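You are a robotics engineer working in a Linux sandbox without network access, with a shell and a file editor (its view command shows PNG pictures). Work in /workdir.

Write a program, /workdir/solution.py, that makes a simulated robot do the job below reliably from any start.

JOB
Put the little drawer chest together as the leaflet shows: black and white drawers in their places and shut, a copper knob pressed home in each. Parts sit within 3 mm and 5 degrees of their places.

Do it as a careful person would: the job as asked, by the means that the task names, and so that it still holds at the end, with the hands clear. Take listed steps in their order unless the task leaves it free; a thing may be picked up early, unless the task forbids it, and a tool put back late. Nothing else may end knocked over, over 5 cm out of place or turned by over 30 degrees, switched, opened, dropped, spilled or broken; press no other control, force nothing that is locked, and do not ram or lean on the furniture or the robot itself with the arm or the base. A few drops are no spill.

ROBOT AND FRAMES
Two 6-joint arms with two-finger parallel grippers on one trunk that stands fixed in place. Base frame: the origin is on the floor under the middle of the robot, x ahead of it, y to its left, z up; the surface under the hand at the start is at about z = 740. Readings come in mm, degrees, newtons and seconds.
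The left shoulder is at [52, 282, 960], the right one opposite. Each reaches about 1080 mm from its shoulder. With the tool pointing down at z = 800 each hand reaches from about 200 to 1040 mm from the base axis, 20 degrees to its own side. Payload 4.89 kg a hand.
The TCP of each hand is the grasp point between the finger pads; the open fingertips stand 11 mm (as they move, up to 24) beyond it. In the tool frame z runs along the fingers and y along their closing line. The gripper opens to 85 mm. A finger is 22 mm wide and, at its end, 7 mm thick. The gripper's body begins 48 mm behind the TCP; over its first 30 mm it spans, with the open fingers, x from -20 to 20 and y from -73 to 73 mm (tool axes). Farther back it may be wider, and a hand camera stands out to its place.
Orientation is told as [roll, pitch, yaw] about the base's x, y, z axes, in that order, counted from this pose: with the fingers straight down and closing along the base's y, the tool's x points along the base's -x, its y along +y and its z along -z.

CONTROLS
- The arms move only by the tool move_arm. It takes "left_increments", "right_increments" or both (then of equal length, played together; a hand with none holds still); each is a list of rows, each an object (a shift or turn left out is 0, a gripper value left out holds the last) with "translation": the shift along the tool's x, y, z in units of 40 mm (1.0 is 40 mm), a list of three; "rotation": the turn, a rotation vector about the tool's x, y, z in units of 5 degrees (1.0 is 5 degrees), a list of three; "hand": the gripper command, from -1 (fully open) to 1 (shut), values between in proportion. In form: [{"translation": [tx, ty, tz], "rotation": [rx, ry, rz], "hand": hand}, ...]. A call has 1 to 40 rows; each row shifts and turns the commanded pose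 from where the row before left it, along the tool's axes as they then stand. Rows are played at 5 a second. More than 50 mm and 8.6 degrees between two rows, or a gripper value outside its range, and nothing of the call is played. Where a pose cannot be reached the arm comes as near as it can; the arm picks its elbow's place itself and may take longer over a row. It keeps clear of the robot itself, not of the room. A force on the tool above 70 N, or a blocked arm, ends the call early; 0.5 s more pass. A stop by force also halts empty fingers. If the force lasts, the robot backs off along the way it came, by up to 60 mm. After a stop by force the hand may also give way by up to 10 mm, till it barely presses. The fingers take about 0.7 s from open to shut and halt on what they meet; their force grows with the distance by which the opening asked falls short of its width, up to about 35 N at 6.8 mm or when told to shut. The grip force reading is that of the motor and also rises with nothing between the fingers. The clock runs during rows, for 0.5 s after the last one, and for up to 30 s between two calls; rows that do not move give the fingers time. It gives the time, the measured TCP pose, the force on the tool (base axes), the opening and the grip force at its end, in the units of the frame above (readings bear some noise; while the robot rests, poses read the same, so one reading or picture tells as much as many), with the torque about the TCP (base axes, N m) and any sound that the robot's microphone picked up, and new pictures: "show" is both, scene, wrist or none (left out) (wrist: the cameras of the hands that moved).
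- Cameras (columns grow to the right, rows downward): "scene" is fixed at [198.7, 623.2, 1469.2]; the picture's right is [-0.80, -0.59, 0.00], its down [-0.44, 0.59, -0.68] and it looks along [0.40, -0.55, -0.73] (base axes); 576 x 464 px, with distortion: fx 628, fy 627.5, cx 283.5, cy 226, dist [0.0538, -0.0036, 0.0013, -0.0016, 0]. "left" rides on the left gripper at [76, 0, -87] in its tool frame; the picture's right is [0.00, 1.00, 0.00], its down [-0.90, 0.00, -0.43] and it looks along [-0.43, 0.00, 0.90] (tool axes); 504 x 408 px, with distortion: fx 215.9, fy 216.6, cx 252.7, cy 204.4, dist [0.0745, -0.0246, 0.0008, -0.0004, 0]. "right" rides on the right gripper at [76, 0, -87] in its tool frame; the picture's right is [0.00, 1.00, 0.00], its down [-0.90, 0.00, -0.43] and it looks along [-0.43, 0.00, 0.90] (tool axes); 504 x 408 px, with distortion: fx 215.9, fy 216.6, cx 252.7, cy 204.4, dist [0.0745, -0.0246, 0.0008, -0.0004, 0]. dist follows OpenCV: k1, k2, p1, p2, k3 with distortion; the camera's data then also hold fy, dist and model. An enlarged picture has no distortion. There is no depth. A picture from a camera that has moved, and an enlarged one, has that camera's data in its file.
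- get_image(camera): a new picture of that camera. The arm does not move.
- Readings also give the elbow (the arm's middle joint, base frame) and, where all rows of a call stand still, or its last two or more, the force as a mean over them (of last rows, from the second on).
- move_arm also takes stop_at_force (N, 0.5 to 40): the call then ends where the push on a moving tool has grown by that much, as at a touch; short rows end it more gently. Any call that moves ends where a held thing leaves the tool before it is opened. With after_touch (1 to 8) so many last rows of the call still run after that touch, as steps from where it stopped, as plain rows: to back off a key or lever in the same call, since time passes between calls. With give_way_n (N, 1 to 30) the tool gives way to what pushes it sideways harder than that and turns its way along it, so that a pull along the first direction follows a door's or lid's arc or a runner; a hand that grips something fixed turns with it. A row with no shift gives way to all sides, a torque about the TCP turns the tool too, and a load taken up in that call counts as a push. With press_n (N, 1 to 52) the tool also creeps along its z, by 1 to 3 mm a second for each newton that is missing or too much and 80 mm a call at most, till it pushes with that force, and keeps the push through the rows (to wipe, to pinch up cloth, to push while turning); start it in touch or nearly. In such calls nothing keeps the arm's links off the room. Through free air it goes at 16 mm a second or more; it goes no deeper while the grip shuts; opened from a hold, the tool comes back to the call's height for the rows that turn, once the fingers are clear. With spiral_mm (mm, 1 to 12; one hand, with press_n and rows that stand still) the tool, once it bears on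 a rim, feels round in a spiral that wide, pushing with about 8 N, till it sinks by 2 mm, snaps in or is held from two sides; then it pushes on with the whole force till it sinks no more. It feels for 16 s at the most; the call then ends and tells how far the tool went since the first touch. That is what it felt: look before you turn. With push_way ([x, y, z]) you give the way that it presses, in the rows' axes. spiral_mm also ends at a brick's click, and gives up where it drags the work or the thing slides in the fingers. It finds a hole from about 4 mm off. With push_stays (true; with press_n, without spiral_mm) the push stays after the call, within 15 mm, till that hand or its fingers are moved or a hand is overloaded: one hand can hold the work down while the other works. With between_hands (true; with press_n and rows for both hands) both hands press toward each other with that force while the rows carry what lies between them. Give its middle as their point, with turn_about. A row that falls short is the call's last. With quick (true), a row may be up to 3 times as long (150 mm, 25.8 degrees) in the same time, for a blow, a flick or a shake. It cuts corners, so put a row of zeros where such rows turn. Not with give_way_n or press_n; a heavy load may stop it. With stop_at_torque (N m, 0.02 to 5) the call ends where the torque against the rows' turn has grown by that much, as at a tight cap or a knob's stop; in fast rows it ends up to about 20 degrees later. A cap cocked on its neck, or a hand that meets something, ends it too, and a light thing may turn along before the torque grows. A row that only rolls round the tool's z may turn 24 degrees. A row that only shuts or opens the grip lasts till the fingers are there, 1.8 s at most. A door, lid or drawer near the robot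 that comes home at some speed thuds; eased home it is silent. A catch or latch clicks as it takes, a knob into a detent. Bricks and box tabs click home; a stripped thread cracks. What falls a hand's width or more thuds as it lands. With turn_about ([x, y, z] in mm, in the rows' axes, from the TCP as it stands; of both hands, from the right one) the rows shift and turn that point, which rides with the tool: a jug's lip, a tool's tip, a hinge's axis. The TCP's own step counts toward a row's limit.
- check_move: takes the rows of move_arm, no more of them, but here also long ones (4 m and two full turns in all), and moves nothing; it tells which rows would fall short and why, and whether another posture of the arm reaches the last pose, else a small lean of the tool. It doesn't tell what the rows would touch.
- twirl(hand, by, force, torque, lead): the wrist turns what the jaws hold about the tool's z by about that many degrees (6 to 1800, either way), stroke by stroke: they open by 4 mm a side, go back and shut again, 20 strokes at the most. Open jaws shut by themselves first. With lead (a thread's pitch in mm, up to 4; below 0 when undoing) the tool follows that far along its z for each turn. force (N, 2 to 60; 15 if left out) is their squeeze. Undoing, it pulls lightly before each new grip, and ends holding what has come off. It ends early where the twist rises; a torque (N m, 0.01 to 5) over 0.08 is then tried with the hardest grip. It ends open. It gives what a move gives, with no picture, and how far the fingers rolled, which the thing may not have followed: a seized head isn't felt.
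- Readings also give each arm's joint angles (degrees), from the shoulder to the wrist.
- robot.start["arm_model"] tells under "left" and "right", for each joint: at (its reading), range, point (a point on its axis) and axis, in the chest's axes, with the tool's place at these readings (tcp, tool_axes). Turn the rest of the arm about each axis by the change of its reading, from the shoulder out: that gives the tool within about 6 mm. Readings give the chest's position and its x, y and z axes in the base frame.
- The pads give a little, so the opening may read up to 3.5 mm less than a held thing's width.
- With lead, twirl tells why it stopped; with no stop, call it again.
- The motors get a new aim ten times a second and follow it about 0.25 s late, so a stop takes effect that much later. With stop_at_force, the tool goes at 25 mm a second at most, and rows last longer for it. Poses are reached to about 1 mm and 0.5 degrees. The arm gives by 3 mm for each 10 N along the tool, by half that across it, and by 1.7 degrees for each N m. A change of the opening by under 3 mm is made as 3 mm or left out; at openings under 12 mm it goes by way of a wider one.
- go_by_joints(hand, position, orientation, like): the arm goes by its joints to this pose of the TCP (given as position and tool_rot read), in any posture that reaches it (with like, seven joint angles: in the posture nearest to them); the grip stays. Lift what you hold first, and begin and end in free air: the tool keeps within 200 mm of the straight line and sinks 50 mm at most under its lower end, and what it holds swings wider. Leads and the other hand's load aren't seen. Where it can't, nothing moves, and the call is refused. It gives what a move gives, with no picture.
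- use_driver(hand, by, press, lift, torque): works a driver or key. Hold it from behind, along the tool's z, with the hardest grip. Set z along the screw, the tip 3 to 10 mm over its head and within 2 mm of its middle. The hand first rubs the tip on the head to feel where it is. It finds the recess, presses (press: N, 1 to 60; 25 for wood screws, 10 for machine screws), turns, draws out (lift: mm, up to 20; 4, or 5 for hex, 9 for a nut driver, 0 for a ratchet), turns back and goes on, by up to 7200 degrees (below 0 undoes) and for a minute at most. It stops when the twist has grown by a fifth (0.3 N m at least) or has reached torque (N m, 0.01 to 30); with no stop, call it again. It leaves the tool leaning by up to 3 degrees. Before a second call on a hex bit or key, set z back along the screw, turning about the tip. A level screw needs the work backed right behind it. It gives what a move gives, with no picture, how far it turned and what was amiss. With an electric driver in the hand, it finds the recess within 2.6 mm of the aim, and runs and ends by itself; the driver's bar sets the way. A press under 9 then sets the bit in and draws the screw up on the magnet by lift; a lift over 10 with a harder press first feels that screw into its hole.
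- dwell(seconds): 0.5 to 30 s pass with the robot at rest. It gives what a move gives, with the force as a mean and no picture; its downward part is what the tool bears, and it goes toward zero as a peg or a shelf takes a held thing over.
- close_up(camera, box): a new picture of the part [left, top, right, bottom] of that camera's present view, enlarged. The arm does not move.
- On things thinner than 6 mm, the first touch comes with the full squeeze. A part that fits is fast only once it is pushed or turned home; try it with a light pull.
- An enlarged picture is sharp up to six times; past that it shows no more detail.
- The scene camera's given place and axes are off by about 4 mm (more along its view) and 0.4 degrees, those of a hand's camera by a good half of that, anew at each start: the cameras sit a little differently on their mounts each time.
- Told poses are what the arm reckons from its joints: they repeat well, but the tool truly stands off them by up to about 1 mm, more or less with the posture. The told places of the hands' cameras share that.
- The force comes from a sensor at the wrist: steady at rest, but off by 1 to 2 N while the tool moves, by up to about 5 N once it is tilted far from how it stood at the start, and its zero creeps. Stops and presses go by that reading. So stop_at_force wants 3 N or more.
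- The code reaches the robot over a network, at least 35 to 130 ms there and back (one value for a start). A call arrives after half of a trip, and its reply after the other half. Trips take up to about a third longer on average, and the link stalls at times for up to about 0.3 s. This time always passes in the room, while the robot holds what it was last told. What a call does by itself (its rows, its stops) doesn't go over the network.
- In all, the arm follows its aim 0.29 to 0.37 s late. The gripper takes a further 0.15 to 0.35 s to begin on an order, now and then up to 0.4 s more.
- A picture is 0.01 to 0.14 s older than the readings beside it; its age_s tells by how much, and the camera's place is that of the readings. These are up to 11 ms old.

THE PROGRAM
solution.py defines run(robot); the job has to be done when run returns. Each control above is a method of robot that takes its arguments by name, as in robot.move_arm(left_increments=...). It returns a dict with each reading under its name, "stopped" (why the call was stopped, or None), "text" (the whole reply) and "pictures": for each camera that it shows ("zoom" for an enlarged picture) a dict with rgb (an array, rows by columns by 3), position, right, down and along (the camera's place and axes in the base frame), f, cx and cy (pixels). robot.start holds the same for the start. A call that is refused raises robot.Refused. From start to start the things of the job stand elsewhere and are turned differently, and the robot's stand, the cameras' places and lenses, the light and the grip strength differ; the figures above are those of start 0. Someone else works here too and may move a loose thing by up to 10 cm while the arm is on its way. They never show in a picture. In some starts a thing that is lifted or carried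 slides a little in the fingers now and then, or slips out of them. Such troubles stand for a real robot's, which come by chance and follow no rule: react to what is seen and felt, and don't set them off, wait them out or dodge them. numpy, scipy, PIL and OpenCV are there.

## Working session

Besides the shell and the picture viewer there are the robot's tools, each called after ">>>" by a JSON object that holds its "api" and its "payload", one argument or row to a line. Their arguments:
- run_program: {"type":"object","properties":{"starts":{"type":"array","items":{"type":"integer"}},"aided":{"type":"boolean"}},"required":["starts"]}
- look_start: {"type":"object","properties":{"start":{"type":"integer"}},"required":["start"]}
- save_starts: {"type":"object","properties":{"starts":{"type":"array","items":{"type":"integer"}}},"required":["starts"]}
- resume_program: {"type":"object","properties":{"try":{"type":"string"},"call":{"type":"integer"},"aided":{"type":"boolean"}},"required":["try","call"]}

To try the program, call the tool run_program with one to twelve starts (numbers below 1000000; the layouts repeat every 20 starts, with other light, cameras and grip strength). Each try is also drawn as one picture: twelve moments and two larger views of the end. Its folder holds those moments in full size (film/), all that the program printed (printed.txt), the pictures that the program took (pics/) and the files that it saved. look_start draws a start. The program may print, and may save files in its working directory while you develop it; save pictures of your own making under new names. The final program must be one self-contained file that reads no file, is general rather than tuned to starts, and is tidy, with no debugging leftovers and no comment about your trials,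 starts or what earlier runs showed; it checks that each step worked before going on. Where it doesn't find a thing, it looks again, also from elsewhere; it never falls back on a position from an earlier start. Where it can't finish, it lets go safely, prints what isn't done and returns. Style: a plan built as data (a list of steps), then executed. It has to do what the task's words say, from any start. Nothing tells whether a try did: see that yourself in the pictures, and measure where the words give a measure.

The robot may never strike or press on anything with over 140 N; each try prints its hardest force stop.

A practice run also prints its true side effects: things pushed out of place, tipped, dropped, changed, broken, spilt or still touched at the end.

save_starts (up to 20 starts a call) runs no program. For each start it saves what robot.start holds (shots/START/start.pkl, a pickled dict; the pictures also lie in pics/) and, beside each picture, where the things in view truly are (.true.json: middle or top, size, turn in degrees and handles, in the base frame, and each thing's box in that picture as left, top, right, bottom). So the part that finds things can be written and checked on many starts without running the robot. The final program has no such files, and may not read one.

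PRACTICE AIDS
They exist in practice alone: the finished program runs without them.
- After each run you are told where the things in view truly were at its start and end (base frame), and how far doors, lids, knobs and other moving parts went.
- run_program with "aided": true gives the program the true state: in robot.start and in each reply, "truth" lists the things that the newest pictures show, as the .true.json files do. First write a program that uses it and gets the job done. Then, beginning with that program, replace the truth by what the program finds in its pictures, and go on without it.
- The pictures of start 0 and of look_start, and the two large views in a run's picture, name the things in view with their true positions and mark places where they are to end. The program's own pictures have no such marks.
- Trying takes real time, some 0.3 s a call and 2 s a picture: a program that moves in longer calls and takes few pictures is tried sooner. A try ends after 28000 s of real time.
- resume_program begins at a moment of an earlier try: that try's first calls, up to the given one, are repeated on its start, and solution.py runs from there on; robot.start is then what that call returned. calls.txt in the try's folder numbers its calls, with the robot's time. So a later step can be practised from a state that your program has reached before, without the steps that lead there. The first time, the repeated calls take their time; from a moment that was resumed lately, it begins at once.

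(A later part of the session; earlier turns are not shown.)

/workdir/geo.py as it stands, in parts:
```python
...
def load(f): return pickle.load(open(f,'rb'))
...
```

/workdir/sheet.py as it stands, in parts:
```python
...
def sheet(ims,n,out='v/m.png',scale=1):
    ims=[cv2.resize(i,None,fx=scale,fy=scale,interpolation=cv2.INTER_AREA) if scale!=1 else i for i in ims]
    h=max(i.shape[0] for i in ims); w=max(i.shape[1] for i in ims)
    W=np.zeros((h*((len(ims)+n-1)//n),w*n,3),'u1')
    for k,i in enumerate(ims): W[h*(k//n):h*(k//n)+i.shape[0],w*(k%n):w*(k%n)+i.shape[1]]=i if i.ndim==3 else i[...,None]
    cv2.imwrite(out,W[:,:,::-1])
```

View /workdir/v/m.png

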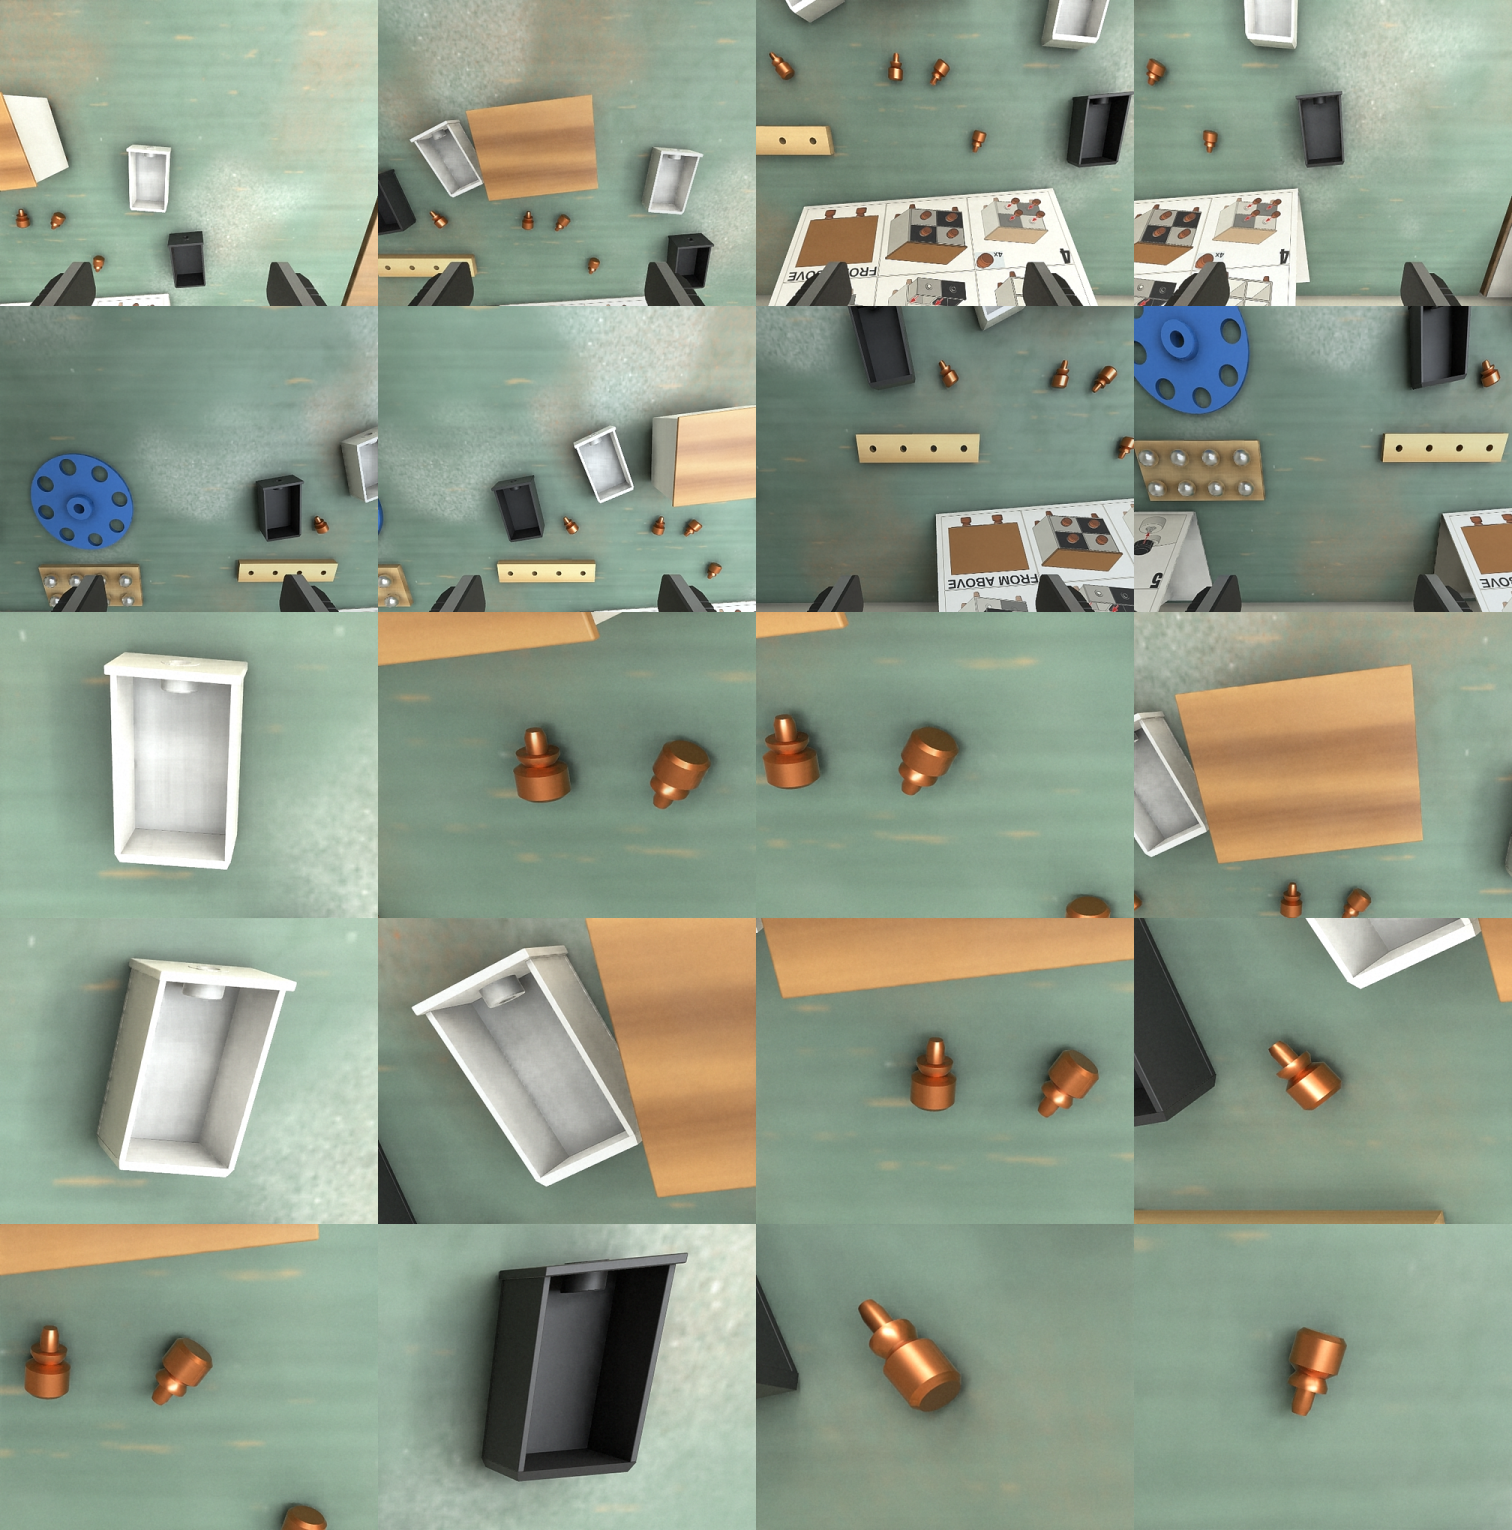

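>>> {"api": "run_program", "payload": {
  "starts": [102,103,104,105,106,107],
  "aided": true
}}

```text
start 102: the program ran to its end; ended at 35 s after 45 calls; force stops 0; side effects: none; picture: runs/011_start102/film.png
truly, at the start (base frame, mm): chest frame middle [679.0, 195.0, 798.0], turned 158.0 degrees; black mini drawer middle [534.0, 480.0, 762.0], turned -119.0 degrees; white mini drawer middle [679.0, 342.0, 762.0], turned -90.0 degrees; white mini drawer middle [617.0, 41.0, 762.0], turned -107.0 degrees; black mini drawer middle [618.0, -84.0, 762.0], turned -133.0 degrees; copper knob middle [533.0, 119.0, 750.0], turned 70.0 degrees; copper knob middle [496.0, 234.0, 750.0], turned 54.0 degrees; copper knob middle [768.0, 76.0, 750.0], turned -150.0 degrees; copper knob middle [809.0, 198.0, 750.0], turned 98.0 degrees; knob block middle [740.0, -50.0, 748.0], turned -90.0 degrees
truly, at the end (base frame, mm): chest frame middle [679.0, 195.0, 798.0], turned 158.0 degrees; black mini drawer middle [534.0, 480.0, 762.0], turned -119.0 degrees; white mini drawer middle [679.0, 342.0, 762.0], turned -90.0 degrees; white mini drawer middle [617.0, 41.0, 762.0], turned -107.0 degrees; black mini drawer middle [618.0, -84.0, 762.0], turned -133.0 degrees; copper knob middle [533.0, 119.0, 750.0], turned 70.0 degrees; copper knob middle [496.0, 234.0, 750.0], turned 54.0 degrees; copper knob middle [768.0, 76.0, 750.0], turned -150.0 degrees; copper knob middle [809.0, 198.0, 750.0], turned 98.0 degrees; turntable base middle [620.0, -660.0, 778.0], turned -90.0 degrees; ball cage middle [610.0, -410.0, 752.0], turned -80.0 degrees
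left [0.4 0.2] [-50.8, -20.6, 0.0, 115.8, 95.4, 89.9, -50.7] 50.8 []
right [1.1 0.3] [-51.1, -20.4, 0.0, 115.7, 95.1, 89.7, -51.0] -50.8 []
left [0.7 0.1] [-5.8, -7.6, 0.0, 109.3, 101.8, 90.0, -5.7] 5.8 []
left [1.2 0.4] [20.7, 5.1, 0.0, 96.9, 101.7, 89.8, 20.4] -20.8 []
left [1.2 0.2] [14.5, 31.9, 0.0, 60.8, 92.9, 90.0, 14.6] -14.6 []
left [1.2 0.1] [-3.7, 22.7, 0.0, 74.4, 97.1, 90.1, -3.7] 3.8 []
left [1.1 0.1] [-50.7, -20.4, 0.0, 115.8, 95.6, 90.1, -50.6] 50.8 []
right [2.2 0.4] [-5.6, -7.4, 0.0, 109.4, 101.9, 90.1, -6.0] -5.8 []
right [1.6 0.3] [20.7, 5.2, 0.0, 96.9, 102.1, 90.2, 20.9] 20.8 []
right [0.6 0.2] [14.6, 32.0, 0.0, 60.7, 92.8, 90.2, 14.8] 14.6 []
right [0.9 0.4] [-4.0, 22.6, 0.0, 74.7, 97.1, 89.7, -3.8] -3.8 []
right [2.2 0.4] [-50.7, -20.1, 0.0, 115.4, 95.3, 90.1, -51.1] -50.8 []

start 103: the program ran to its end; ended at 39 s after 45 calls; force stops 0; side effects: none; picture: runs/011_start103/film.png
truly, at the start (base frame, mm): chest frame middle [655.0, 74.0, 798.0], turned 20.0 degrees; black mini drawer middle [597.0, 336.0, 762.0], turned -59.0 degrees; white mini drawer middle [669.0, 227.0, 762.0], turned -89.0 degrees; white mini drawer middle [508.0, -9.0, 762.0], turned -85.0 degrees; black mini drawer middle [627.0, -195.0, 762.0], turned -103.0 degrees; copper knob middle [671.0, -414.0, 750.0], turned -38.0 degrees; copper knob middle [540.0, -141.0, 750.0], turned -132.0 degrees; copper knob middle [802.0, -59.0, 750.0], turned 157.0 degrees; copper knob middle [449.0, -129.0, 750.0], turned 15.0 degrees; knob block middle [740.0, -200.0, 748.0], turned -90.0 degrees
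truly, at the end (base frame, mm): chest frame middle [655.0, 74.0, 798.0], turned 20.0 degrees; black mini drawer middle [597.0, 336.0, 762.0], turned -59.0 degrees; white mini drawer middle [669.0, 227.0, 762.0], turned -89.0 degrees; white mini drawer middle [508.0, -9.0, 762.0], turned -85.0 degrees; black mini drawer middle [627.0, -195.0, 762.0], turned -103.0 degrees; copper knob middle [671.0, -414.0, 750.0], turned -38.0 degrees; copper knob middle [540.0, -141.0, 750.0], turned -132.0 degrees; copper knob middle [802.0, -59.0, 750.0], turned 157.0 degrees; copper knob middle [449.0, -129.0, 750.0], turned 15.0 degrees; ball cage middle [610.0, -560.0, 752.0], turned -80.0 degrees
right [0.8 0.1] [-50.7, -20.6, 0.0, 115.7, 95.3, 89.9, -50.7] -50.8 []
left [0.8 0. ] [-50.9, -20.6, 0.0, 115.9, 95.3, 90.0, -50.8] 50.8 []
left [0.7 0. ] [-5.8, -7.4, 0.0, 109.1, 101.7, 90.0, -5.7] 5.8 []
left [0.5 0. ] [20.7, 5.1, 0.0, 96.9, 101.9, 90.0, 20.7] -20.8 []
left [0.7 0. ] [14.5, 31.9, 0.0, 60.8, 92.8, 90.0, 14.5] -14.6 []
left [0.5 0. ] [-3.9, 22.6, 0.0, 74.8, 97.4, 90.0, -3.8] 3.8 []
left [0.9 0. ] [-50.8, -20.5, 0.0, 115.9, 95.4, 90.0, -50.8] 50.8 []
right [0.9 0.1] [-5.7, -7.5, 0.0, 109.3, 101.9, 90.0, -5.7] -5.8 []
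right [0.4 0.3] [20.7, 5.2, 0.0, 96.7, 101.7, 89.9, 20.7] 20.8 []
right [0.6 0.2] [14.6, 31.9, 0.0, 60.8, 92.8, 90.2, 14.7] 14.6 []
right [0.9 0.4] [-3.8, 22.8, 0.0, 74.4, 97.1, 90.1, -4.2] -3.8 []
right [2.1 0.2] [-50.9, -20.8, 0.0, 116.1, 95.4, 89.9, -50.7] -50.8 []

start 104: the program ran to its end; ended at 37 s after 46 calls; force stops 0; side effects: none; picture: runs/011_start104/film.png
truly, at the start (base frame, mm): chest frame middle [746.0, 135.0, 798.0], turned 96.0 degrees; black mini drawer middle [664.0, 290.0, 762.0], turned -99.0 degrees; white mini drawer middle [537.0, 136.0, 762.0], turned -73.0 degrees; white mini drawer middle [505.0, -30.0, 762.0], turned -58.0 degrees; black mini drawer middle [500.0, -142.0, 762.0], turned -108.0 degrees; copper knob middle [654.0, -220.0, 750.0], turned -50.0 degrees; copper knob middle [660.0, -139.0, 750.0], turned -38.0 degrees; copper knob middle [613.0, -304.0, 750.0], turned -153.0 degrees; copper knob middle [597.0, -86.0, 750.0], turned -8.0 degrees; knob block middle [740.0, -200.0, 748.0], turned -90.0 degrees; steel ball middle [752.0, -501.0, 762.0], turned 90.0 degrees; drawer chest leaflet middle [935.0, -3.0, 873.0], turned -88.0 degrees
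truly, at the end (base frame, mm): chest frame middle [746.0, 135.0, 798.0], turned 96.0 degrees; black mini drawer middle [664.0, 290.0, 762.0], turned -99.0 degrees; white mini drawer middle [537.0, 136.0, 762.0], turned -73.0 degrees; white mini drawer middle [505.0, -30.0, 762.0], turned -58.0 degrees; black mini drawer middle [500.0, -142.0, 762.0], turned -108.0 degrees; copper knob middle [654.0, -220.0, 750.0], turned -50.0 degrees; copper knob middle [660.0, -139.0, 750.0], turned -38.0 degrees; copper knob middle [613.0, -304.0, 750.0], turned -153.0 degrees; copper knob middle [597.0, -86.0, 750.0], turned -8.0 degrees; ball cage middle [610.0, -560.0, 752.0], turned -80.0 degrees
right [0.6 0. ] [-50.7, -20.5, 0.0, 115.7, 95.2, 90.0, -50.8] -50.8 []
left [1. 0.] [-50.8, -20.6, 0.0, 115.9, 95.3, 90.0, -50.8] 50.8 []
left [0.7 0. ] [-5.8, -7.4, 0.0, 109.1, 101.8, 90.0, -5.8] 5.8 []
left [0.2 0. ] [20.8, 5.1, 0.0, 96.9, 102.0, 90.0, 20.8] -20.8 []
left [0.6 0. ] [14.6, 32.0, 0.0, 60.8, 92.8, 90.0, 14.6] -14.6 []
left [0.7 0. ] [-3.9, 22.7, 0.0, 74.6, 97.3, 90.0, -3.9] 3.8 []
left [0.2 0. ] [-50.8, -20.5, 0.0, 115.8, 95.3, 90.0, -50.8] 50.8 []
right [0.9 0. ] [-5.7, -7.5, 0.0, 109.2, 101.7, 90.0, -5.7] -5.8 []
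right [0.2 0. ] [20.7, 5.1, 0.0, 96.9, 102.0, 90.0, 20.7] 20.8 []
right [0.6 0.1] [14.5, 32.0, 0.0, 60.7, 92.7, 90.0, 14.5] 14.6 []
right [0.7 0. ] [-3.8, 22.6, 0.0, 74.7, 97.3, 90.0, -3.9] -3.8 []
right [0.9 0. ] [-50.9, -20.5, 0.0, 115.8, 95.3, 90.0, -50.9] -50.8 []

start 105: the program ran to its end; ended at 38 s after 46 calls; force stops 0; side effects: none; picture: runs/011_start105/film.png
truly, at the start (base frame, mm): chest frame middle [608.0, 144.0, 798.0], turned -6.0 degrees; black mini drawer middle [628.0, 473.0, 762.0], turned -53.0 degrees; white mini drawer middle [605.0, 346.0, 762.0], turned -111.0 degrees; white mini drawer middle [618.0, 18.0, 762.0], turned -98.0 degrees; black mini drawer middle [648.0, -113.0, 762.0], turned -115.0 degrees; copper knob middle [720.0, 236.0, 750.0], turned -158.0 degrees; copper knob middle [741.0, 97.0, 750.0], turned 100.0 degrees; copper knob middle [836.0, -203.0, 750.0], turned 128.0 degrees; copper knob middle [535.0, -2.0, 750.0], turned -120.0 degrees; knob block middle [740.0, -50.0, 748.0], turned -90.0 degrees
truly, at the end (base frame, mm): chest frame middle [608.0, 144.0, 798.0], turned -6.0 degrees; black mini drawer middle [628.0, 473.0, 762.0], turned -53.0 degrees; white mini drawer middle [605.0, 346.0, 762.0], turned -111.0 degrees; white mini drawer middle [618.0, 18.0, 762.0], turned -98.0 degrees; black mini drawer middle [648.0, -113.0, 762.0], turned -115.0 degrees; copper knob middle [720.0, 236.0, 750.0], turned -158.0 degrees; copper knob middle [741.0, 97.0, 750.0], turned 100.0 degrees; copper knob middle [836.0, -203.0, 750.0], turned 128.0 degrees; copper knob middle [535.0, -2.0, 750.0], turned -120.0 degrees; turntable base middle [620.0, -660.0, 778.0], turned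 -90.0 degrees; ball cage middle [610.0, -410.0, 752.0], turned -80.0 degrees
left [0.8 0. ] [-50.7, -20.4, 0.0, 115.6, 95.2, 90.0, -50.7] 50.8 []
right [1.2 0.1] [-51.0, -20.6, 0.0, 115.9, 95.4, 89.9, -51.0] -50.8 []
left [0.9 0. ] [-5.8, -7.6, 0.0, 109.3, 101.7, 90.0, -5.8] 5.8 []
left [1.2 0. ] [20.7, 5.1, 0.0, 97.0, 102.1, 90.0, 20.7] -20.8 []
left [0.5 0. ] [14.5, 32.0, 0.0, 60.7, 92.6, 90.0, 14.5] -14.6 []
left [0.9 0. ] [-3.9, 22.7, 0.0, 74.6, 97.3, 90.0, -3.9] 3.8 []
left [1.2 0. ] [-50.7, -20.5, 0.0, 115.7, 95.2, 90.0, -50.7] 50.8 []
right [0.2 0.2] [-5.8, -7.3, 0.0, 109.0, 101.4, 90.0, -5.8] -5.8 []
right [0.3 0.2] [20.6, 5.0, 0.0, 97.0, 102.1, 89.8, 20.7] 20.8 []
right [0.5 0.4] [14.7, 32.1, 0.0, 60.6, 92.5, 90.3, 14.7] 14.6 []
right [1.1 0.3] [-4.0, 22.7, 0.0, 74.7, 97.3, 89.7, -4.0] -3.8 []
right [1.3 0.1] [-50.6, -20.5, 0.0, 116.0, 95.6, 90.1, -50.7] -50.8 []

start 106: the program ran to its end; ended at 35 s after 46 calls; force stops 0; side effects: none; picture: runs/011_start106/film.png
truly, at the start (base frame, mm): chest frame middle [459.0, -32.0, 798.0], turned 88.0 degrees; black mini drawer middle [521.0, 291.0, 762.0], turned -102.0 degrees; white mini drawer middle [625.0, 10.0, 762.0], turned -57.0 degrees; white mini drawer middle [451.0, -168.0, 762.0], turned -72.0 degrees; black mini drawer middle [512.0, -273.0, 762.0], turned -90.0 degrees; copper knob middle [549.0, -379.0, 750.0], turned 130.0 degrees; copper knob middle [745.0, -338.0, 750.0], turned 30.0 degrees; copper knob middle [739.0, -242.0, 750.0], turned 100.0 degrees; copper knob middle [756.0, -155.0, 750.0], turned 145.0 degrees; drawer chest leaflet middle [893.0, 16.0, 873.0], turned -90.0 degrees; knob block middle [690.0, -250.0, 748.0], turned -90.0 degrees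; ball cage middle [560.0, -610.0, 752.0], turned -80.0 degrees
truly, at the end (base frame, mm): chest frame middle [459.0, -32.0, 798.0], turned 88.0 degrees; black mini drawer middle [521.0, 291.0, 762.0], turned -102.0 degrees; white mini drawer middle [625.0, 10.0, 762.0], turned -57.0 degrees; white mini drawer middle [451.0, -168.0, 762.0], turned -72.0 degrees; black mini drawer middle [512.0, -273.0, 762.0], turned -90.0 degrees; copper knob middle [549.0, -379.0, 750.0], turned 130.0 degrees; copper knob middle [745.0, -338.0, 750.0], turned 30.0 degrees; copper knob middle [739.0, -242.0, 750.0], turned 100.0 degrees; copper knob middle [756.0, -155.0, 750.0], turned 145.0 degrees; ball cage middle [560.0, -610.0, 752.0], turned -80.0 degrees
right [0.9 0.2] [-50.8, -20.7, 0.0, 115.9, 95.4, 90.1, -50.9] -50.8 []
left [0.4 0.3] [-51.0, -20.6, 0.0, 115.8, 95.2, 89.7, -50.8] 50.8 []
left [1.2 0.4] [-5.7, -7.3, 0.0, 109.2, 101.6, 90.2, -5.6] 5.8 []
left [0.9 0.3] [20.8, 5.0, 0.0, 97.0, 102.0, 90.1, 20.5] -20.8 []
left [1.1 0.3] [14.5, 31.8, 0.0, 61.0, 93.0, 89.9, 14.7] -14.6 []
left [0.6 0.3] [-3.8, 22.7, 0.0, 74.5, 97.2, 89.9, -4.2] 3.8 []
left [1.6 0.2] [-50.7, -20.7, 0.0, 115.9, 95.3, 89.9, -50.5] 50.8 []
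right [0.4 0.2] [-5.9, -7.4, 0.0, 109.1, 101.5, 89.8, -5.9] -5.8 []
right [0.9 0.2] [20.6, 5.0, 0.0, 97.0, 102.1, 89.9, 20.6] 20.8 []
right [1.3 0.3] [14.5, 32.2, 0.0, 60.3, 92.3, 90.1, 14.6] 14.6 []
right [0.2 0.1] [-3.8, 22.6, 0.0, 74.8, 97.5, 90.0, -3.9] -3.8 []
right [2.5 0.1] [-50.7, -20.8, 0.0, 116.0, 95.3, 89.9, -50.7] -50.8 []

start 107: the program ran to its end; ended at 36 s after 46 calls; force stops 0; side effects: none; picture: runs/011_start107/film.png
truly, at the start (base frame, mm): chest frame middle [776.0, 164.0, 798.0], turned 138.0 degrees; black mini drawer middle [587.0, 472.0, 762.0], turned -49.0 degrees; white mini drawer middle [777.0, 319.0, 762.0], turned -60.0 degrees; white mini drawer middle [660.0, 7.0, 762.0], turned -87.0 degrees; black mini drawer middle [699.0, -89.0, 762.0], turned -89.0 degrees; copper knob middle [662.0, 115.0, 750.0], turned -1.0 degrees; copper knob middle [604.0, -172.0, 750.0], turned 149.0 degrees; copper knob middle [840.0, -90.0, 750.0], turned 75.0 degrees; copper knob middle [485.0, 63.0, 750.0], turned 65.0 degrees; ball cage middle [660.0, -410.0, 752.0], turned -80.0 degrees; steel ball middle [802.0, -351.0, 762.0], turned 90.0 degrees; knob block middle [790.0, -50.0, 748.0], turned -90.0 degrees; steel ball middle [802.0, -397.0, 762.0], turned 90.0 degrees; steel ball middle [848.0, -351.0, 762.0], turned 90.0 degrees; steel ball middle [802.0, -443.0, 762.0], turned 90.0 degrees; steel ball middle [848.0, -397.0, 762.0], turned 90.0 degrees
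truly, at the end (base frame, mm): chest frame middle [776.0, 164.0, 798.0], turned 138.0 degrees; black mini drawer middle [587.0, 472.0, 762.0], turned -49.0 degrees; white mini drawer middle [777.0, 319.0, 762.0], turned -60.0 degrees; white mini drawer middle [660.0, 7.0, 762.0], turned -87.0 degrees; black mini drawer middle [699.0, -89.0, 762.0], turned -89.0 degrees; copper knob middle [662.0, 115.0, 750.0], turned -1.0 degrees; copper knob middle [604.0, -172.0, 750.0], turned 149.0 degrees; copper knob middle [840.0, -90.0, 750.0], turned 75.0 degrees; copper knob middle [485.0, 63.0, 750.0], turned 65.0 degrees; turntable base middle [670.0, -660.0, 778.0], turned -90.0 degrees
left [1.1 0.1] [-50.7, -20.4, 0.0, 115.8, 95.3, 89.9, -50.6] 50.8 []
right [0.6 0. ] [-50.8, -20.5, 0.0, 115.8, 95.2, 90.0, -50.8] -50.8 []
left [0.9 0.1] [-5.8, -7.6, 0.0, 109.2, 101.6, 90.0, -5.7] 5.8 []
left [0.9 0.3] [20.8, 5.0, 0.0, 97.1, 102.1, 90.0, 20.5] -20.8 []
left [1.3 0.1] [14.5, 32.0, 0.0, 60.8, 92.8, 90.0, 14.6] -14.6 []
left [0.9 0.1] [-3.9, 22.5, 0.0, 74.9, 97.5, 90.0, -3.8] 3.8 []
left [1.6 0.2] [-50.6, -20.3, 0.0, 115.4, 94.9, 90.1, -50.5] 50.8 []
right [0.6 0. ] [-5.8, -7.4, 0.0, 109.1, 101.7, 90.0, -5.8] -5.8 []
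right [0.3 0. ] [20.7, 5.1, 0.0, 96.9, 101.9, 90.0, 20.7] 20.8 []
right [1.2 0. ] [14.5, 31.9, 0.0, 60.9, 92.8, 90.0, 14.5] 14.6 []
right [0.7 0. ] [-3.8, 22.6, 0.0, 74.7, 97.3, 90.0, -3.8] -3.8 []
right [0.6 0. ] [-50.7, -20.5, 0.0, 115.7, 95.2, 90.0, -50.7] -50.8 []
```

```bash
cd /workdir; sed -i '/print(h,np.round(apart/d' src/x_collect.py; cat src/a_base.py src/b_arm.py src/x_collect.py > solution.py
```

```text
(no output)
```

>>> {"api": "run_program", "payload": {
  "starts": [108,109,110,111,112,113,114,115,116,117,118,119],
  "aided": true
}}

```text
start 108: the program ran to its end; ended at 38 s after 45 calls; force stops 0; side effects: none; picture: runs/012_start108/film.png
truly, at the start (base frame, mm): chest frame middle [530.0, 92.0, 798.0], turned 121.0 degrees; black mini drawer middle [717.0, 373.0, 762.0], turned -67.0 degrees; white mini drawer middle [601.0, 250.0, 762.0], turned -102.0 degrees; white mini drawer middle [675.0, -2.0, 762.0], turned -90.0 degrees; black mini drawer middle [610.0, -103.0, 762.0], turned -131.0 degrees; copper knob middle [784.0, 202.0, 750.0], turned -157.0 degrees; copper knob middle [657.0, 108.0, 750.0], turned 13.0 degrees; copper knob middle [778.0, 14.0, 750.0], turned -153.0 degrees; copper knob middle [624.0, -264.0, 750.0], turned 139.0 degrees; knob block middle [740.0, -150.0, 748.0], turned -90.0 degrees; drawer chest leaflet middle [939.0, 90.0, 873.0], turned -90.0 degrees
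truly, at the end (base frame, mm): chest frame middle [530.0, 92.0, 798.0], turned 121.0 degrees; black mini drawer middle [717.0, 373.0, 762.0], turned -67.0 degrees; white mini drawer middle [601.0, 250.0, 762.0], turned -102.0 degrees; white mini drawer middle [675.0, -2.0, 762.0], turned -90.0 degrees; black mini drawer middle [610.0, -103.0, 762.0], turned -131.0 degrees; copper knob middle [784.0, 202.0, 750.0], turned -157.0 degrees; copper knob middle [657.0, 108.0, 750.0], turned 13.0 degrees; copper knob middle [778.0, 14.0, 750.0], turned -153.0 degrees; copper knob middle [624.0, -264.0, 750.0], turned 139.0 degrees; ball cage middle [610.0, -510.0, 752.0], turned -80.0 degrees; turntable base middle [620.0, -760.0, 778.0], turned -90.0 degrees

start 109: the program ran to its end; ended at 40 s after 46 calls; force stops 0; side effects: none; picture: runs/012_start109/film.png
truly, at the start (base frame, mm): chest frame middle [688.0, 121.0, 798.0], turned 91.0 degrees; black mini drawer middle [472.0, 312.0, 762.0], turned -74.0 degrees; white mini drawer middle [462.0, 158.0, 762.0], turned -72.0 degrees; white mini drawer middle [592.0, -152.0, 762.0], turned -89.0 degrees; black mini drawer middle [466.0, -164.0, 762.0], turned -84.0 degrees; copper knob middle [552.0, 29.0, 750.0], turned -58.0 degrees; copper knob middle [751.0, -62.0, 750.0], turned -38.0 degrees; copper knob middle [639.0, -22.0, 750.0], turned -174.0 degrees; copper knob middle [466.0, -52.0, 750.0], turned 107.0 degrees; knob block middle [690.0, -200.0, 748.0], turned -90.0 degrees
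truly, at the end (base frame, mm): chest frame middle [688.0, 121.0, 798.0], turned 91.0 degrees; black mini drawer middle [472.0, 312.0, 762.0], turned -74.0 degrees; white mini drawer middle [462.0, 158.0, 762.0], turned -72.0 degrees; white mini drawer middle [592.0, -152.0, 762.0], turned -89.0 degrees; black mini drawer middle [466.0, -164.0, 762.0], turned -84.0 degrees; copper knob middle [552.0, 29.0, 750.0], turned -58.0 degrees; copper knob middle [751.0, -62.0, 750.0], turned -38.0 degrees; copper knob middle [639.0, -22.0, 750.0], turned -174.0 degrees; copper knob middle [466.0, -52.0, 750.0], turned 107.0 degrees; ball cage middle [560.0, -560.0, 752.0], turned -80.0 degrees; turntable base middle [570.0, -810.0, 778.0], turned -90.0 degrees

start 110: the program ran to its end; ended at 35 s after 46 calls; force stops 0; side effects: none; picture: runs/012_start110/film.png
truly, at the start (base frame, mm): chest frame middle [684.0, 148.0, 798.0], turned -179.0 degrees; black mini drawer middle [610.0, 327.0, 762.0], turned -102.0 degrees; white mini drawer middle [490.0, 194.0, 762.0], turned -85.0 degrees; white mini drawer middle [482.0, -33.0, 762.0], turned -105.0 degrees; black mini drawer middle [577.0, -221.0, 762.0], turned -74.0 degrees; copper knob middle [342.0, -44.0, 750.0], turned 122.0 degrees; copper knob middle [664.0, -52.0, 750.0], turned -106.0 degrees; copper knob middle [731.0, 55.0, 750.0], turned -34.0 degrees; copper knob middle [754.0, -135.0, 750.0], turned -70.0 degrees; knob block middle [690.0, -200.0, 748.0], turned -90.0 degrees
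truly, at the end (base frame, mm): chest frame middle [684.0, 148.0, 798.0], turned -179.0 degrees; black mini drawer middle [610.0, 327.0, 762.0], turned -102.0 degrees; white mini drawer middle [490.0, 194.0, 762.0], turned -85.0 degrees; white mini drawer middle [482.0, -33.0, 762.0], turned -105.0 degrees; black mini drawer middle [577.0, -221.0, 762.0], turned -74.0 degrees; copper knob middle [664.0, -52.0, 750.0], turned -106.0 degrees; copper knob middle [754.0, -135.0, 750.0], turned -70.0 degrees; ball cage middle [560.0, -560.0, 752.0], turned -80.0 degrees; turntable base middle [570.0, -810.0, 778.0], turned -90.0 degrees

start 111: the program ran to its end; ended at 35 s after 46 calls; force stops 0; side effects: none; picture: runs/012_start111/film.png
truly, at the start (base frame, mm): chest frame middle [618.0, 79.0, 798.0], turned 127.0 degrees; black mini drawer middle [565.0, 371.0, 762.0], turned -123.0 degrees; white mini drawer middle [475.0, 238.0, 762.0], turned -98.0 degrees; white mini drawer middle [557.0, -68.0, 762.0], turned -90.0 degrees; black mini drawer middle [432.0, -111.0, 762.0], turned -92.0 degrees; copper knob middle [461.0, 78.0, 750.0], turned -153.0 degrees; copper knob middle [787.0, -251.0, 750.0], turned -37.0 degrees; copper knob middle [745.0, 1.0, 750.0], turned 47.0 degrees; copper knob middle [692.0, 204.0, 750.0], turned -134.0 degrees; knob block middle [690.0, -150.0, 748.0], turned -90.0 degrees; drawer chest leaflet middle [889.0, 90.0, 873.0], turned -90.0 degrees
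truly, at the end (base frame, mm): chest frame middle [618.0, 79.0, 798.0], turned 127.0 degrees; black mini drawer middle [565.0, 371.0, 762.0], turned -123.0 degrees; white mini drawer middle [475.0, 238.0, 762.0], turned -98.0 degrees; white mini drawer middle [557.0, -68.0, 762.0], turned -90.0 degrees; black mini drawer middle [432.0, -111.0, 762.0], turned -92.0 degrees; copper knob middle [461.0, 78.0, 750.0], turned -153.0 degrees; copper knob middle [787.0, -251.0, 750.0], turned -37.0 degrees; copper knob middle [745.0, 1.0, 750.0], turned 47.0 degrees; copper knob middle [692.0, 204.0, 750.0], turned -134.0 degrees; ball cage middle [560.0, -510.0, 752.0], turned -80.0 degrees; turntable base middle [570.0, -760.0, 778.0], turned -90.0 degrees

start 112: the program ran to its end; ended at 35 s after 45 calls; force stops 0; side effects: none; picture: runs/012_start112/film.png
truly, at the start (base frame, mm): chest frame middle [604.0, 79.0, 798.0], turned -29.0 degrees; black mini drawer middle [668.0, 358.0, 762.0], turned -68.0 degrees; white mini drawer middle [602.0, 208.0, 762.0], turned -89.0 degrees; white mini drawer middle [588.0, -70.0, 762.0], turned -77.0 degrees; black mini drawer middle [419.0, -96.0, 762.0], turned -60.0 degrees; copper knob middle [611.0, -172.0, 750.0], turned -117.0 degrees; copper knob middle [718.0, 98.0, 750.0], turned -101.0 degrees; copper knob middle [728.0, -277.0, 750.0], turned -59.0 degrees; copper knob middle [520.0, -190.0, 750.0], turned -141.0 degrees; knob block middle [690.0, -150.0, 748.0], turned -90.0 degrees; drawer chest leaflet middle [864.0, 11.0, 873.0], turned -89.0 degrees
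truly, at the end (base frame, mm): chest frame middle [604.0, 79.0, 798.0], turned -29.0 degrees; black mini drawer middle [668.0, 358.0, 762.0], turned -68.0 degrees; white mini drawer middle [602.0, 208.0, 762.0], turned -89.0 degrees; white mini drawer middle [588.0, -70.0, 762.0], turned -77.0 degrees; black mini drawer middle [419.0, -96.0, 762.0], turned -60.0 degrees; copper knob middle [611.0, -172.0, 750.0], turned -117.0 degrees; copper knob middle [718.0, 98.0, 750.0], turned -101.0 degrees; copper knob middle [728.0, -277.0, 750.0], turned -59.0 degrees; copper knob middle [520.0, -190.0, 750.0], turned -141.0 degrees; ball cage middle [560.0, -510.0, 752.0], turned -80.0 degrees; turntable base middle [570.0, -760.0, 778.0], turned -90.0 degrees

start 113: the program ran to its end; ended at 37 s after 44 calls; force stops 0; side effects: none; picture: runs/012_start113/film.png
truly, at the start (base frame, mm): chest frame middle [624.0, 99.0, 798.0], turned -165.0 degrees; black mini drawer middle [489.0, 388.0, 762.0], turned -120.0 degrees; white mini drawer middle [554.0, 267.0, 762.0], turned -83.0 degrees; white mini drawer middle [587.0, -65.0, 762.0], turned -114.0 degrees; black mini drawer middle [506.0, -181.0, 762.0], turned -84.0 degrees; copper knob middle [754.0, -152.0, 750.0], turned -88.0 degrees; copper knob middle [611.0, -206.0, 750.0], turned -130.0 degrees; copper knob middle [749.0, -19.0, 750.0], turned 130.0 degrees; copper knob middle [715.0, -273.0, 750.0], turned 163.0 degrees; drawer chest leaflet middle [893.0, 93.0, 873.0], turned -91.0 degrees
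truly, at the end (base frame, mm): chest frame middle [624.0, 99.0, 798.0], turned -165.0 degrees; black mini drawer middle [489.0, 388.0, 762.0], turned -120.0 degrees; white mini drawer middle [554.0, 267.0, 762.0], turned -83.0 degrees; white mini drawer middle [587.0, -65.0, 762.0], turned -114.0 degrees; black mini drawer middle [506.0, -181.0, 762.0], turned -84.0 degrees; copper knob middle [754.0, -152.0, 750.0], turned -88.0 degrees; copper knob middle [611.0, -206.0, 750.0], turned -130.0 degrees; copper knob middle [749.0, -19.0, 750.0], turned 130.0 degrees; copper knob middle [715.0, -273.0, 750.0], turned 163.0 degrees; ball cage middle [560.0, -510.0, 752.0], turned -80.0 degrees; turntable base middle [570.0, -760.0, 778.0], turned -90.0 degrees

start 114: the program ran to its end; ended at 36 s after 45 calls; force stops 0; side effects: none; picture: runs/012_start114/film.png
truly, at the start (base frame, mm): chest frame middle [681.0, 117.0, 798.0], turned 72.0 degrees; black mini drawer middle [527.0, 429.0, 762.0], turned -72.0 degrees; white mini drawer middle [469.0, 178.0, 762.0], turned -121.0 degrees; white mini drawer middle [545.0, -6.0, 762.0], turned -88.0 degrees; black mini drawer middle [502.0, -142.0, 762.0], turned -119.0 degrees; copper knob middle [788.0, 46.0, 750.0], turned -75.0 degrees; copper knob middle [678.0, -65.0, 750.0], turned -166.0 degrees; copper knob middle [831.0, -163.0, 750.0], turned 163.0 degrees; copper knob middle [512.0, -225.0, 750.0], turned -116.0 degrees; knob block middle [740.0, -100.0, 748.0], turned -90.0 degrees; steel ball middle [752.0, -401.0, 762.0], turned 90.0 degrees; steel ball middle [798.0, -401.0, 762.0], turned 90.0 degrees; steel ball middle [752.0, -447.0, 762.0], turned 90.0 degrees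; ball cage middle [610.0, -460.0, 752.0], turned -80.0 degrees; steel ball middle [798.0, -447.0, 762.0], turned 90.0 degrees; steel ball middle [752.0, -493.0, 762.0], turned 90.0 degrees
truly, at the end (base frame, mm): chest frame middle [681.0, 117.0, 798.0], turned 72.0 degrees; black mini drawer middle [527.0, 429.0, 762.0], turned -72.0 degrees; white mini drawer middle [469.0, 178.0, 762.0], turned -121.0 degrees; white mini drawer middle [545.0, -6.0, 762.0], turned -88.0 degrees; black mini drawer middle [502.0, -142.0, 762.0], turned -119.0 degrees; copper knob middle [788.0, 46.0, 750.0], turned -75.0 degrees; copper knob middle [678.0, -65.0, 750.0], turned -166.0 degrees; copper knob middle [831.0, -163.0, 750.0], turned 163.0 degrees; copper knob middle [512.0, -225.0, 750.0], turned -116.0 degrees; turntable base middle [620.0, -710.0, 778.0], turned -90.0 degrees; ball cage middle [610.0, -460.0, 752.0], turned -80.0 degrees

start 115: the program ran to its end; ended at 34 s after 45 calls; force stops 0; side effects: none; picture: runs/012_start115/film.png
truly, at the start (base frame, mm): chest frame middle [530.0, 153.0, 798.0], turned 3.0 degrees; black mini drawer middle [661.0, 500.0, 762.0], turned -96.0 degrees; white mini drawer middle [542.0, 355.0, 762.0], turned -61.0 degrees; white mini drawer middle [559.0, 11.0, 762.0], turned -94.0 degrees; black mini drawer middle [542.0, -100.0, 762.0], turned -101.0 degrees; copper knob middle [635.0, -65.0, 750.0], turned -50.0 degrees; copper knob middle [703.0, 278.0, 750.0], turned 87.0 degrees; copper knob middle [675.0, 199.0, 750.0], turned -32.0 degrees; copper knob middle [778.0, 79.0, 750.0], turned -158.0 degrees; knob block middle [740.0, -50.0, 748.0], turned -90.0 degrees; steel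 ball middle [752.0, -351.0, 762.0], turned 90.0 degrees; ball cage middle [610.0, -410.0, 752.0], turned -80.0 degrees
truly, at the end (base frame, mm): chest frame middle [530.0, 153.0, 798.0], turned 3.0 degrees; black mini drawer middle [661.0, 500.0, 762.0], turned -96.0 degrees; white mini drawer middle [542.0, 355.0, 762.0], turned -61.0 degrees; white mini drawer middle [559.0, 11.0, 762.0], turned -94.0 degrees; black mini drawer middle [542.0, -100.0, 762.0], turned -101.0 degrees; copper knob middle [635.0, -65.0, 750.0], turned -50.0 degrees; copper knob middle [703.0, 278.0, 750.0], turned 87.0 degrees; copper knob middle [675.0, 199.0, 750.0], turned -32.0 degrees; copper knob middle [778.0, 79.0, 750.0], turned -158.0 degrees; turntable base middle [620.0, -660.0, 778.0], turned -90.0 degrees; ball cage middle [610.0, -410.0, 752.0], turned -80.0 degrees

start 116: the program ran to its end; ended at 34 s after 45 calls; force stops 0; side effects: none; picture: runs/012_start116/film.png
truly, at the start (base frame, mm): chest frame middle [684.0, 211.0, 798.0], turned -81.0 degrees; black mini drawer middle [675.0, 376.0, 762.0], turned -112.0 degrees; white mini drawer middle [550.0, 235.0, 762.0], turned -119.0 degrees; white mini drawer middle [573.0, -96.0, 762.0], turned -96.0 degrees; black mini drawer middle [545.0, -211.0, 762.0], turned -112.0 degrees; copper knob middle [410.0, -34.0, 750.0], turned -169.0 degrees; copper knob middle [536.0, 18.0, 750.0], turned 166.0 degrees; copper knob middle [643.0, 8.0, 750.0], turned -57.0 degrees; copper knob middle [574.0, 85.0, 750.0], turned -81.0 degrees; knob block middle [690.0, -150.0, 748.0], turned -90.0 degrees
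truly, at the end (base frame, mm): chest frame middle [684.0, 211.0, 798.0], turned -81.0 degrees; black mini drawer middle [675.0, 376.0, 762.0], turned -112.0 degrees; white mini drawer middle [550.0, 235.0, 762.0], turned -119.0 degrees; white mini drawer middle [573.0, -96.0, 762.0], turned -96.0 degrees; black mini drawer middle [545.0, -211.0, 762.0], turned -112.0 degrees; copper knob middle [410.0, -34.0, 750.0], turned -169.0 degrees; copper knob middle [536.0, 18.0, 750.0], turned 166.0 degrees; copper knob middle [643.0, 8.0, 750.0], turned -57.0 degrees; copper knob middle [574.0, 85.0, 750.0], turned -81.0 degrees; ball cage middle [560.0, -510.0, 752.0], turned -80.0 degrees; turntable base middle [570.0, -760.0, 778.0], turned -90.0 degrees

start 117: the program ran to its end; ended at 39 s after 45 calls; force stops 0; side effects: none; picture: runs/012_start117/film.png
truly, at the start (base frame, mm): chest frame middle [674.0, 208.0, 798.0], turned -87.0 degrees; black mini drawer middle [562.0, 486.0, 762.0], turned -123.0 degrees; white mini drawer middle [639.0, 361.0, 762.0], turned -96.0 degrees; white mini drawer middle [632.0, 20.0, 762.0], turned -88.0 degrees; black mini drawer middle [480.0, -29.0, 762.0], turned -101.0 degrees; copper knob middle [582.0, 93.0, 750.0], turned 58.0 degrees; copper knob middle [440.0, 230.0, 750.0], turned 25.0 degrees; copper knob middle [476.0, -121.0, 750.0], turned 40.0 degrees; copper knob middle [649.0, 97.0, 750.0], turned -147.0 degrees; knob block middle [740.0, -50.0, 748.0], turned -90.0 degrees
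truly, at the end (base frame, mm): chest frame middle [674.0, 208.0, 798.0], turned -87.0 degrees; black mini drawer middle [562.0, 486.0, 762.0], turned -123.0 degrees; white mini drawer middle [639.0, 361.0, 762.0], turned -96.0 degrees; white mini drawer middle [632.0, 20.0, 762.0], turned -88.0 degrees; black mini drawer middle [480.0, -29.0, 762.0], turned -101.0 degrees; copper knob middle [582.0, 93.0, 750.0], turned 58.0 degrees; copper knob middle [440.0, 230.0, 750.0], turned 25.0 degrees; copper knob middle [476.0, -121.0, 750.0], turned 40.0 degrees; turntable base middle [620.0, -660.0, 778.0], turned -90.0 degrees; ball cage middle [610.0, -410.0, 752.0], turned -80.0 degrees

start 118: the program ran to its end; ended at 37 s after 46 calls; force stops 0; side effects: none; picture: runs/012_start118/film.png
truly, at the start (base frame, mm): chest frame middle [732.0, 203.0, 798.0], turned 98.0 degrees; black mini drawer middle [489.0, 320.0, 762.0], turned -92.0 degrees; white mini drawer middle [541.0, 196.0, 762.0], turned -80.0 degrees; white mini drawer middle [526.0, 92.0, 762.0], turned -71.0 degrees; black mini drawer middle [561.0, -42.0, 762.0], turned -78.0 degrees; copper knob middle [624.0, 153.0, 750.0], turned 96.0 degrees; copper knob middle [727.0, 92.0, 750.0], turned -110.0 degrees; copper knob middle [646.0, 46.0, 750.0], turned -139.0 degrees; copper knob middle [613.0, -179.0, 750.0], turned 19.0 degrees; knob block middle [740.0, -100.0, 748.0], turned -90.0 degrees
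truly, at the end (base frame, mm): chest frame middle [732.0, 203.0, 798.0], turned 98.0 degrees; black mini drawer middle [489.0, 320.0, 762.0], turned -92.0 degrees; white mini drawer middle [541.0, 196.0, 762.0], turned -80.0 degrees; white mini drawer middle [526.0, 92.0, 762.0], turned -71.0 degrees; black mini drawer middle [561.0, -42.0, 762.0], turned -78.0 degrees; copper knob middle [624.0, 153.0, 750.0], turned 96.0 degrees; copper knob middle [727.0, 92.0, 750.0], turned -110.0 degrees; copper knob middle [646.0, 46.0, 750.0], turned -139.0 degrees; copper knob middle [613.0, -179.0, 750.0], turned 19.0 degrees; turntable base middle [620.0, -710.0, 778.0], turned -90.0 degrees; ball cage middle [610.0, -460.0, 752.0], turned -80.0 degrees

start 119: the program ran to its end; ended at 34 s after 46 calls; force stops 0; side effects: none; picture: runs/012_start119/film.png
truly, at the start (base frame, mm): chest frame middle [571.0, 98.0, 798.0], turned -77.0 degrees; black mini drawer middle [547.0, 348.0, 762.0], turned -69.0 degrees; white mini drawer middle [453.0, 224.0, 762.0], turned -95.0 degrees; white mini drawer middle [497.0, -90.0, 762.0], turned -90.0 degrees; black mini drawer middle [568.0, -203.0, 762.0], turned -84.0 degrees; copper knob middle [722.0, -18.0, 750.0], turned 60.0 degrees; copper knob middle [746.0, -151.0, 750.0], turned 67.0 degrees; copper knob middle [469.0, 114.0, 750.0], turned -120.0 degrees; copper knob middle [681.0, 163.0, 750.0], turned -18.0 degrees; knob block middle [690.0, -150.0, 748.0], turned -90.0 degrees; steel ball middle [702.0, -451.0, 762.0], turned 90.0 degrees; steel ball middle [748.0, -451.0, 762.0], turned 90.0 degrees
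truly, at the end (base frame, mm): chest frame middle [571.0, 98.0, 798.0], turned -77.0 degrees; black mini drawer middle [547.0, 348.0, 762.0], turned -69.0 degrees; white mini drawer middle [453.0, 224.0, 762.0], turned -95.0 degrees; white mini drawer middle [497.0, -90.0, 762.0], turned -90.0 degrees; black mini drawer middle [568.0, -203.0, 762.0], turned -84.0 degrees; copper knob middle [722.0, -18.0, 750.0], turned 60.0 degrees; copper knob middle [746.0, -151.0, 750.0], turned 67.0 degrees; copper knob middle [469.0, 114.0, 750.0], turned -120.0 degrees; copper knob middle [681.0, 163.0, 750.0], turned -18.0 degrees; ball cage middle [560.0, -510.0, 752.0], turned -80.0 degrees; turntable base middle [570.0, -760.0, 778.0], turned -90.0 degrees
```

```bash
cd /workdir
cat > ds.py <<'E'
import pickle,glob
def data(s): return pickle.load(open(glob.glob(f'runs/01[012]_start{s}/data.pkl')[0],'rb'))
E
python - <<'E'
from ds import *; from sheet import *
ims=[]
for s in (100,107):
    D=data(s); ims+=[p['rgb'] for p in D['fing']['left']]
sheet(ims,3)
ims=[data(s)['over'][2 if s%2 else 5]['rgb'] for s in range(100,120)]
sheet(ims,5,'v/m2.png',.6)
E
```

```text
(no output)
```

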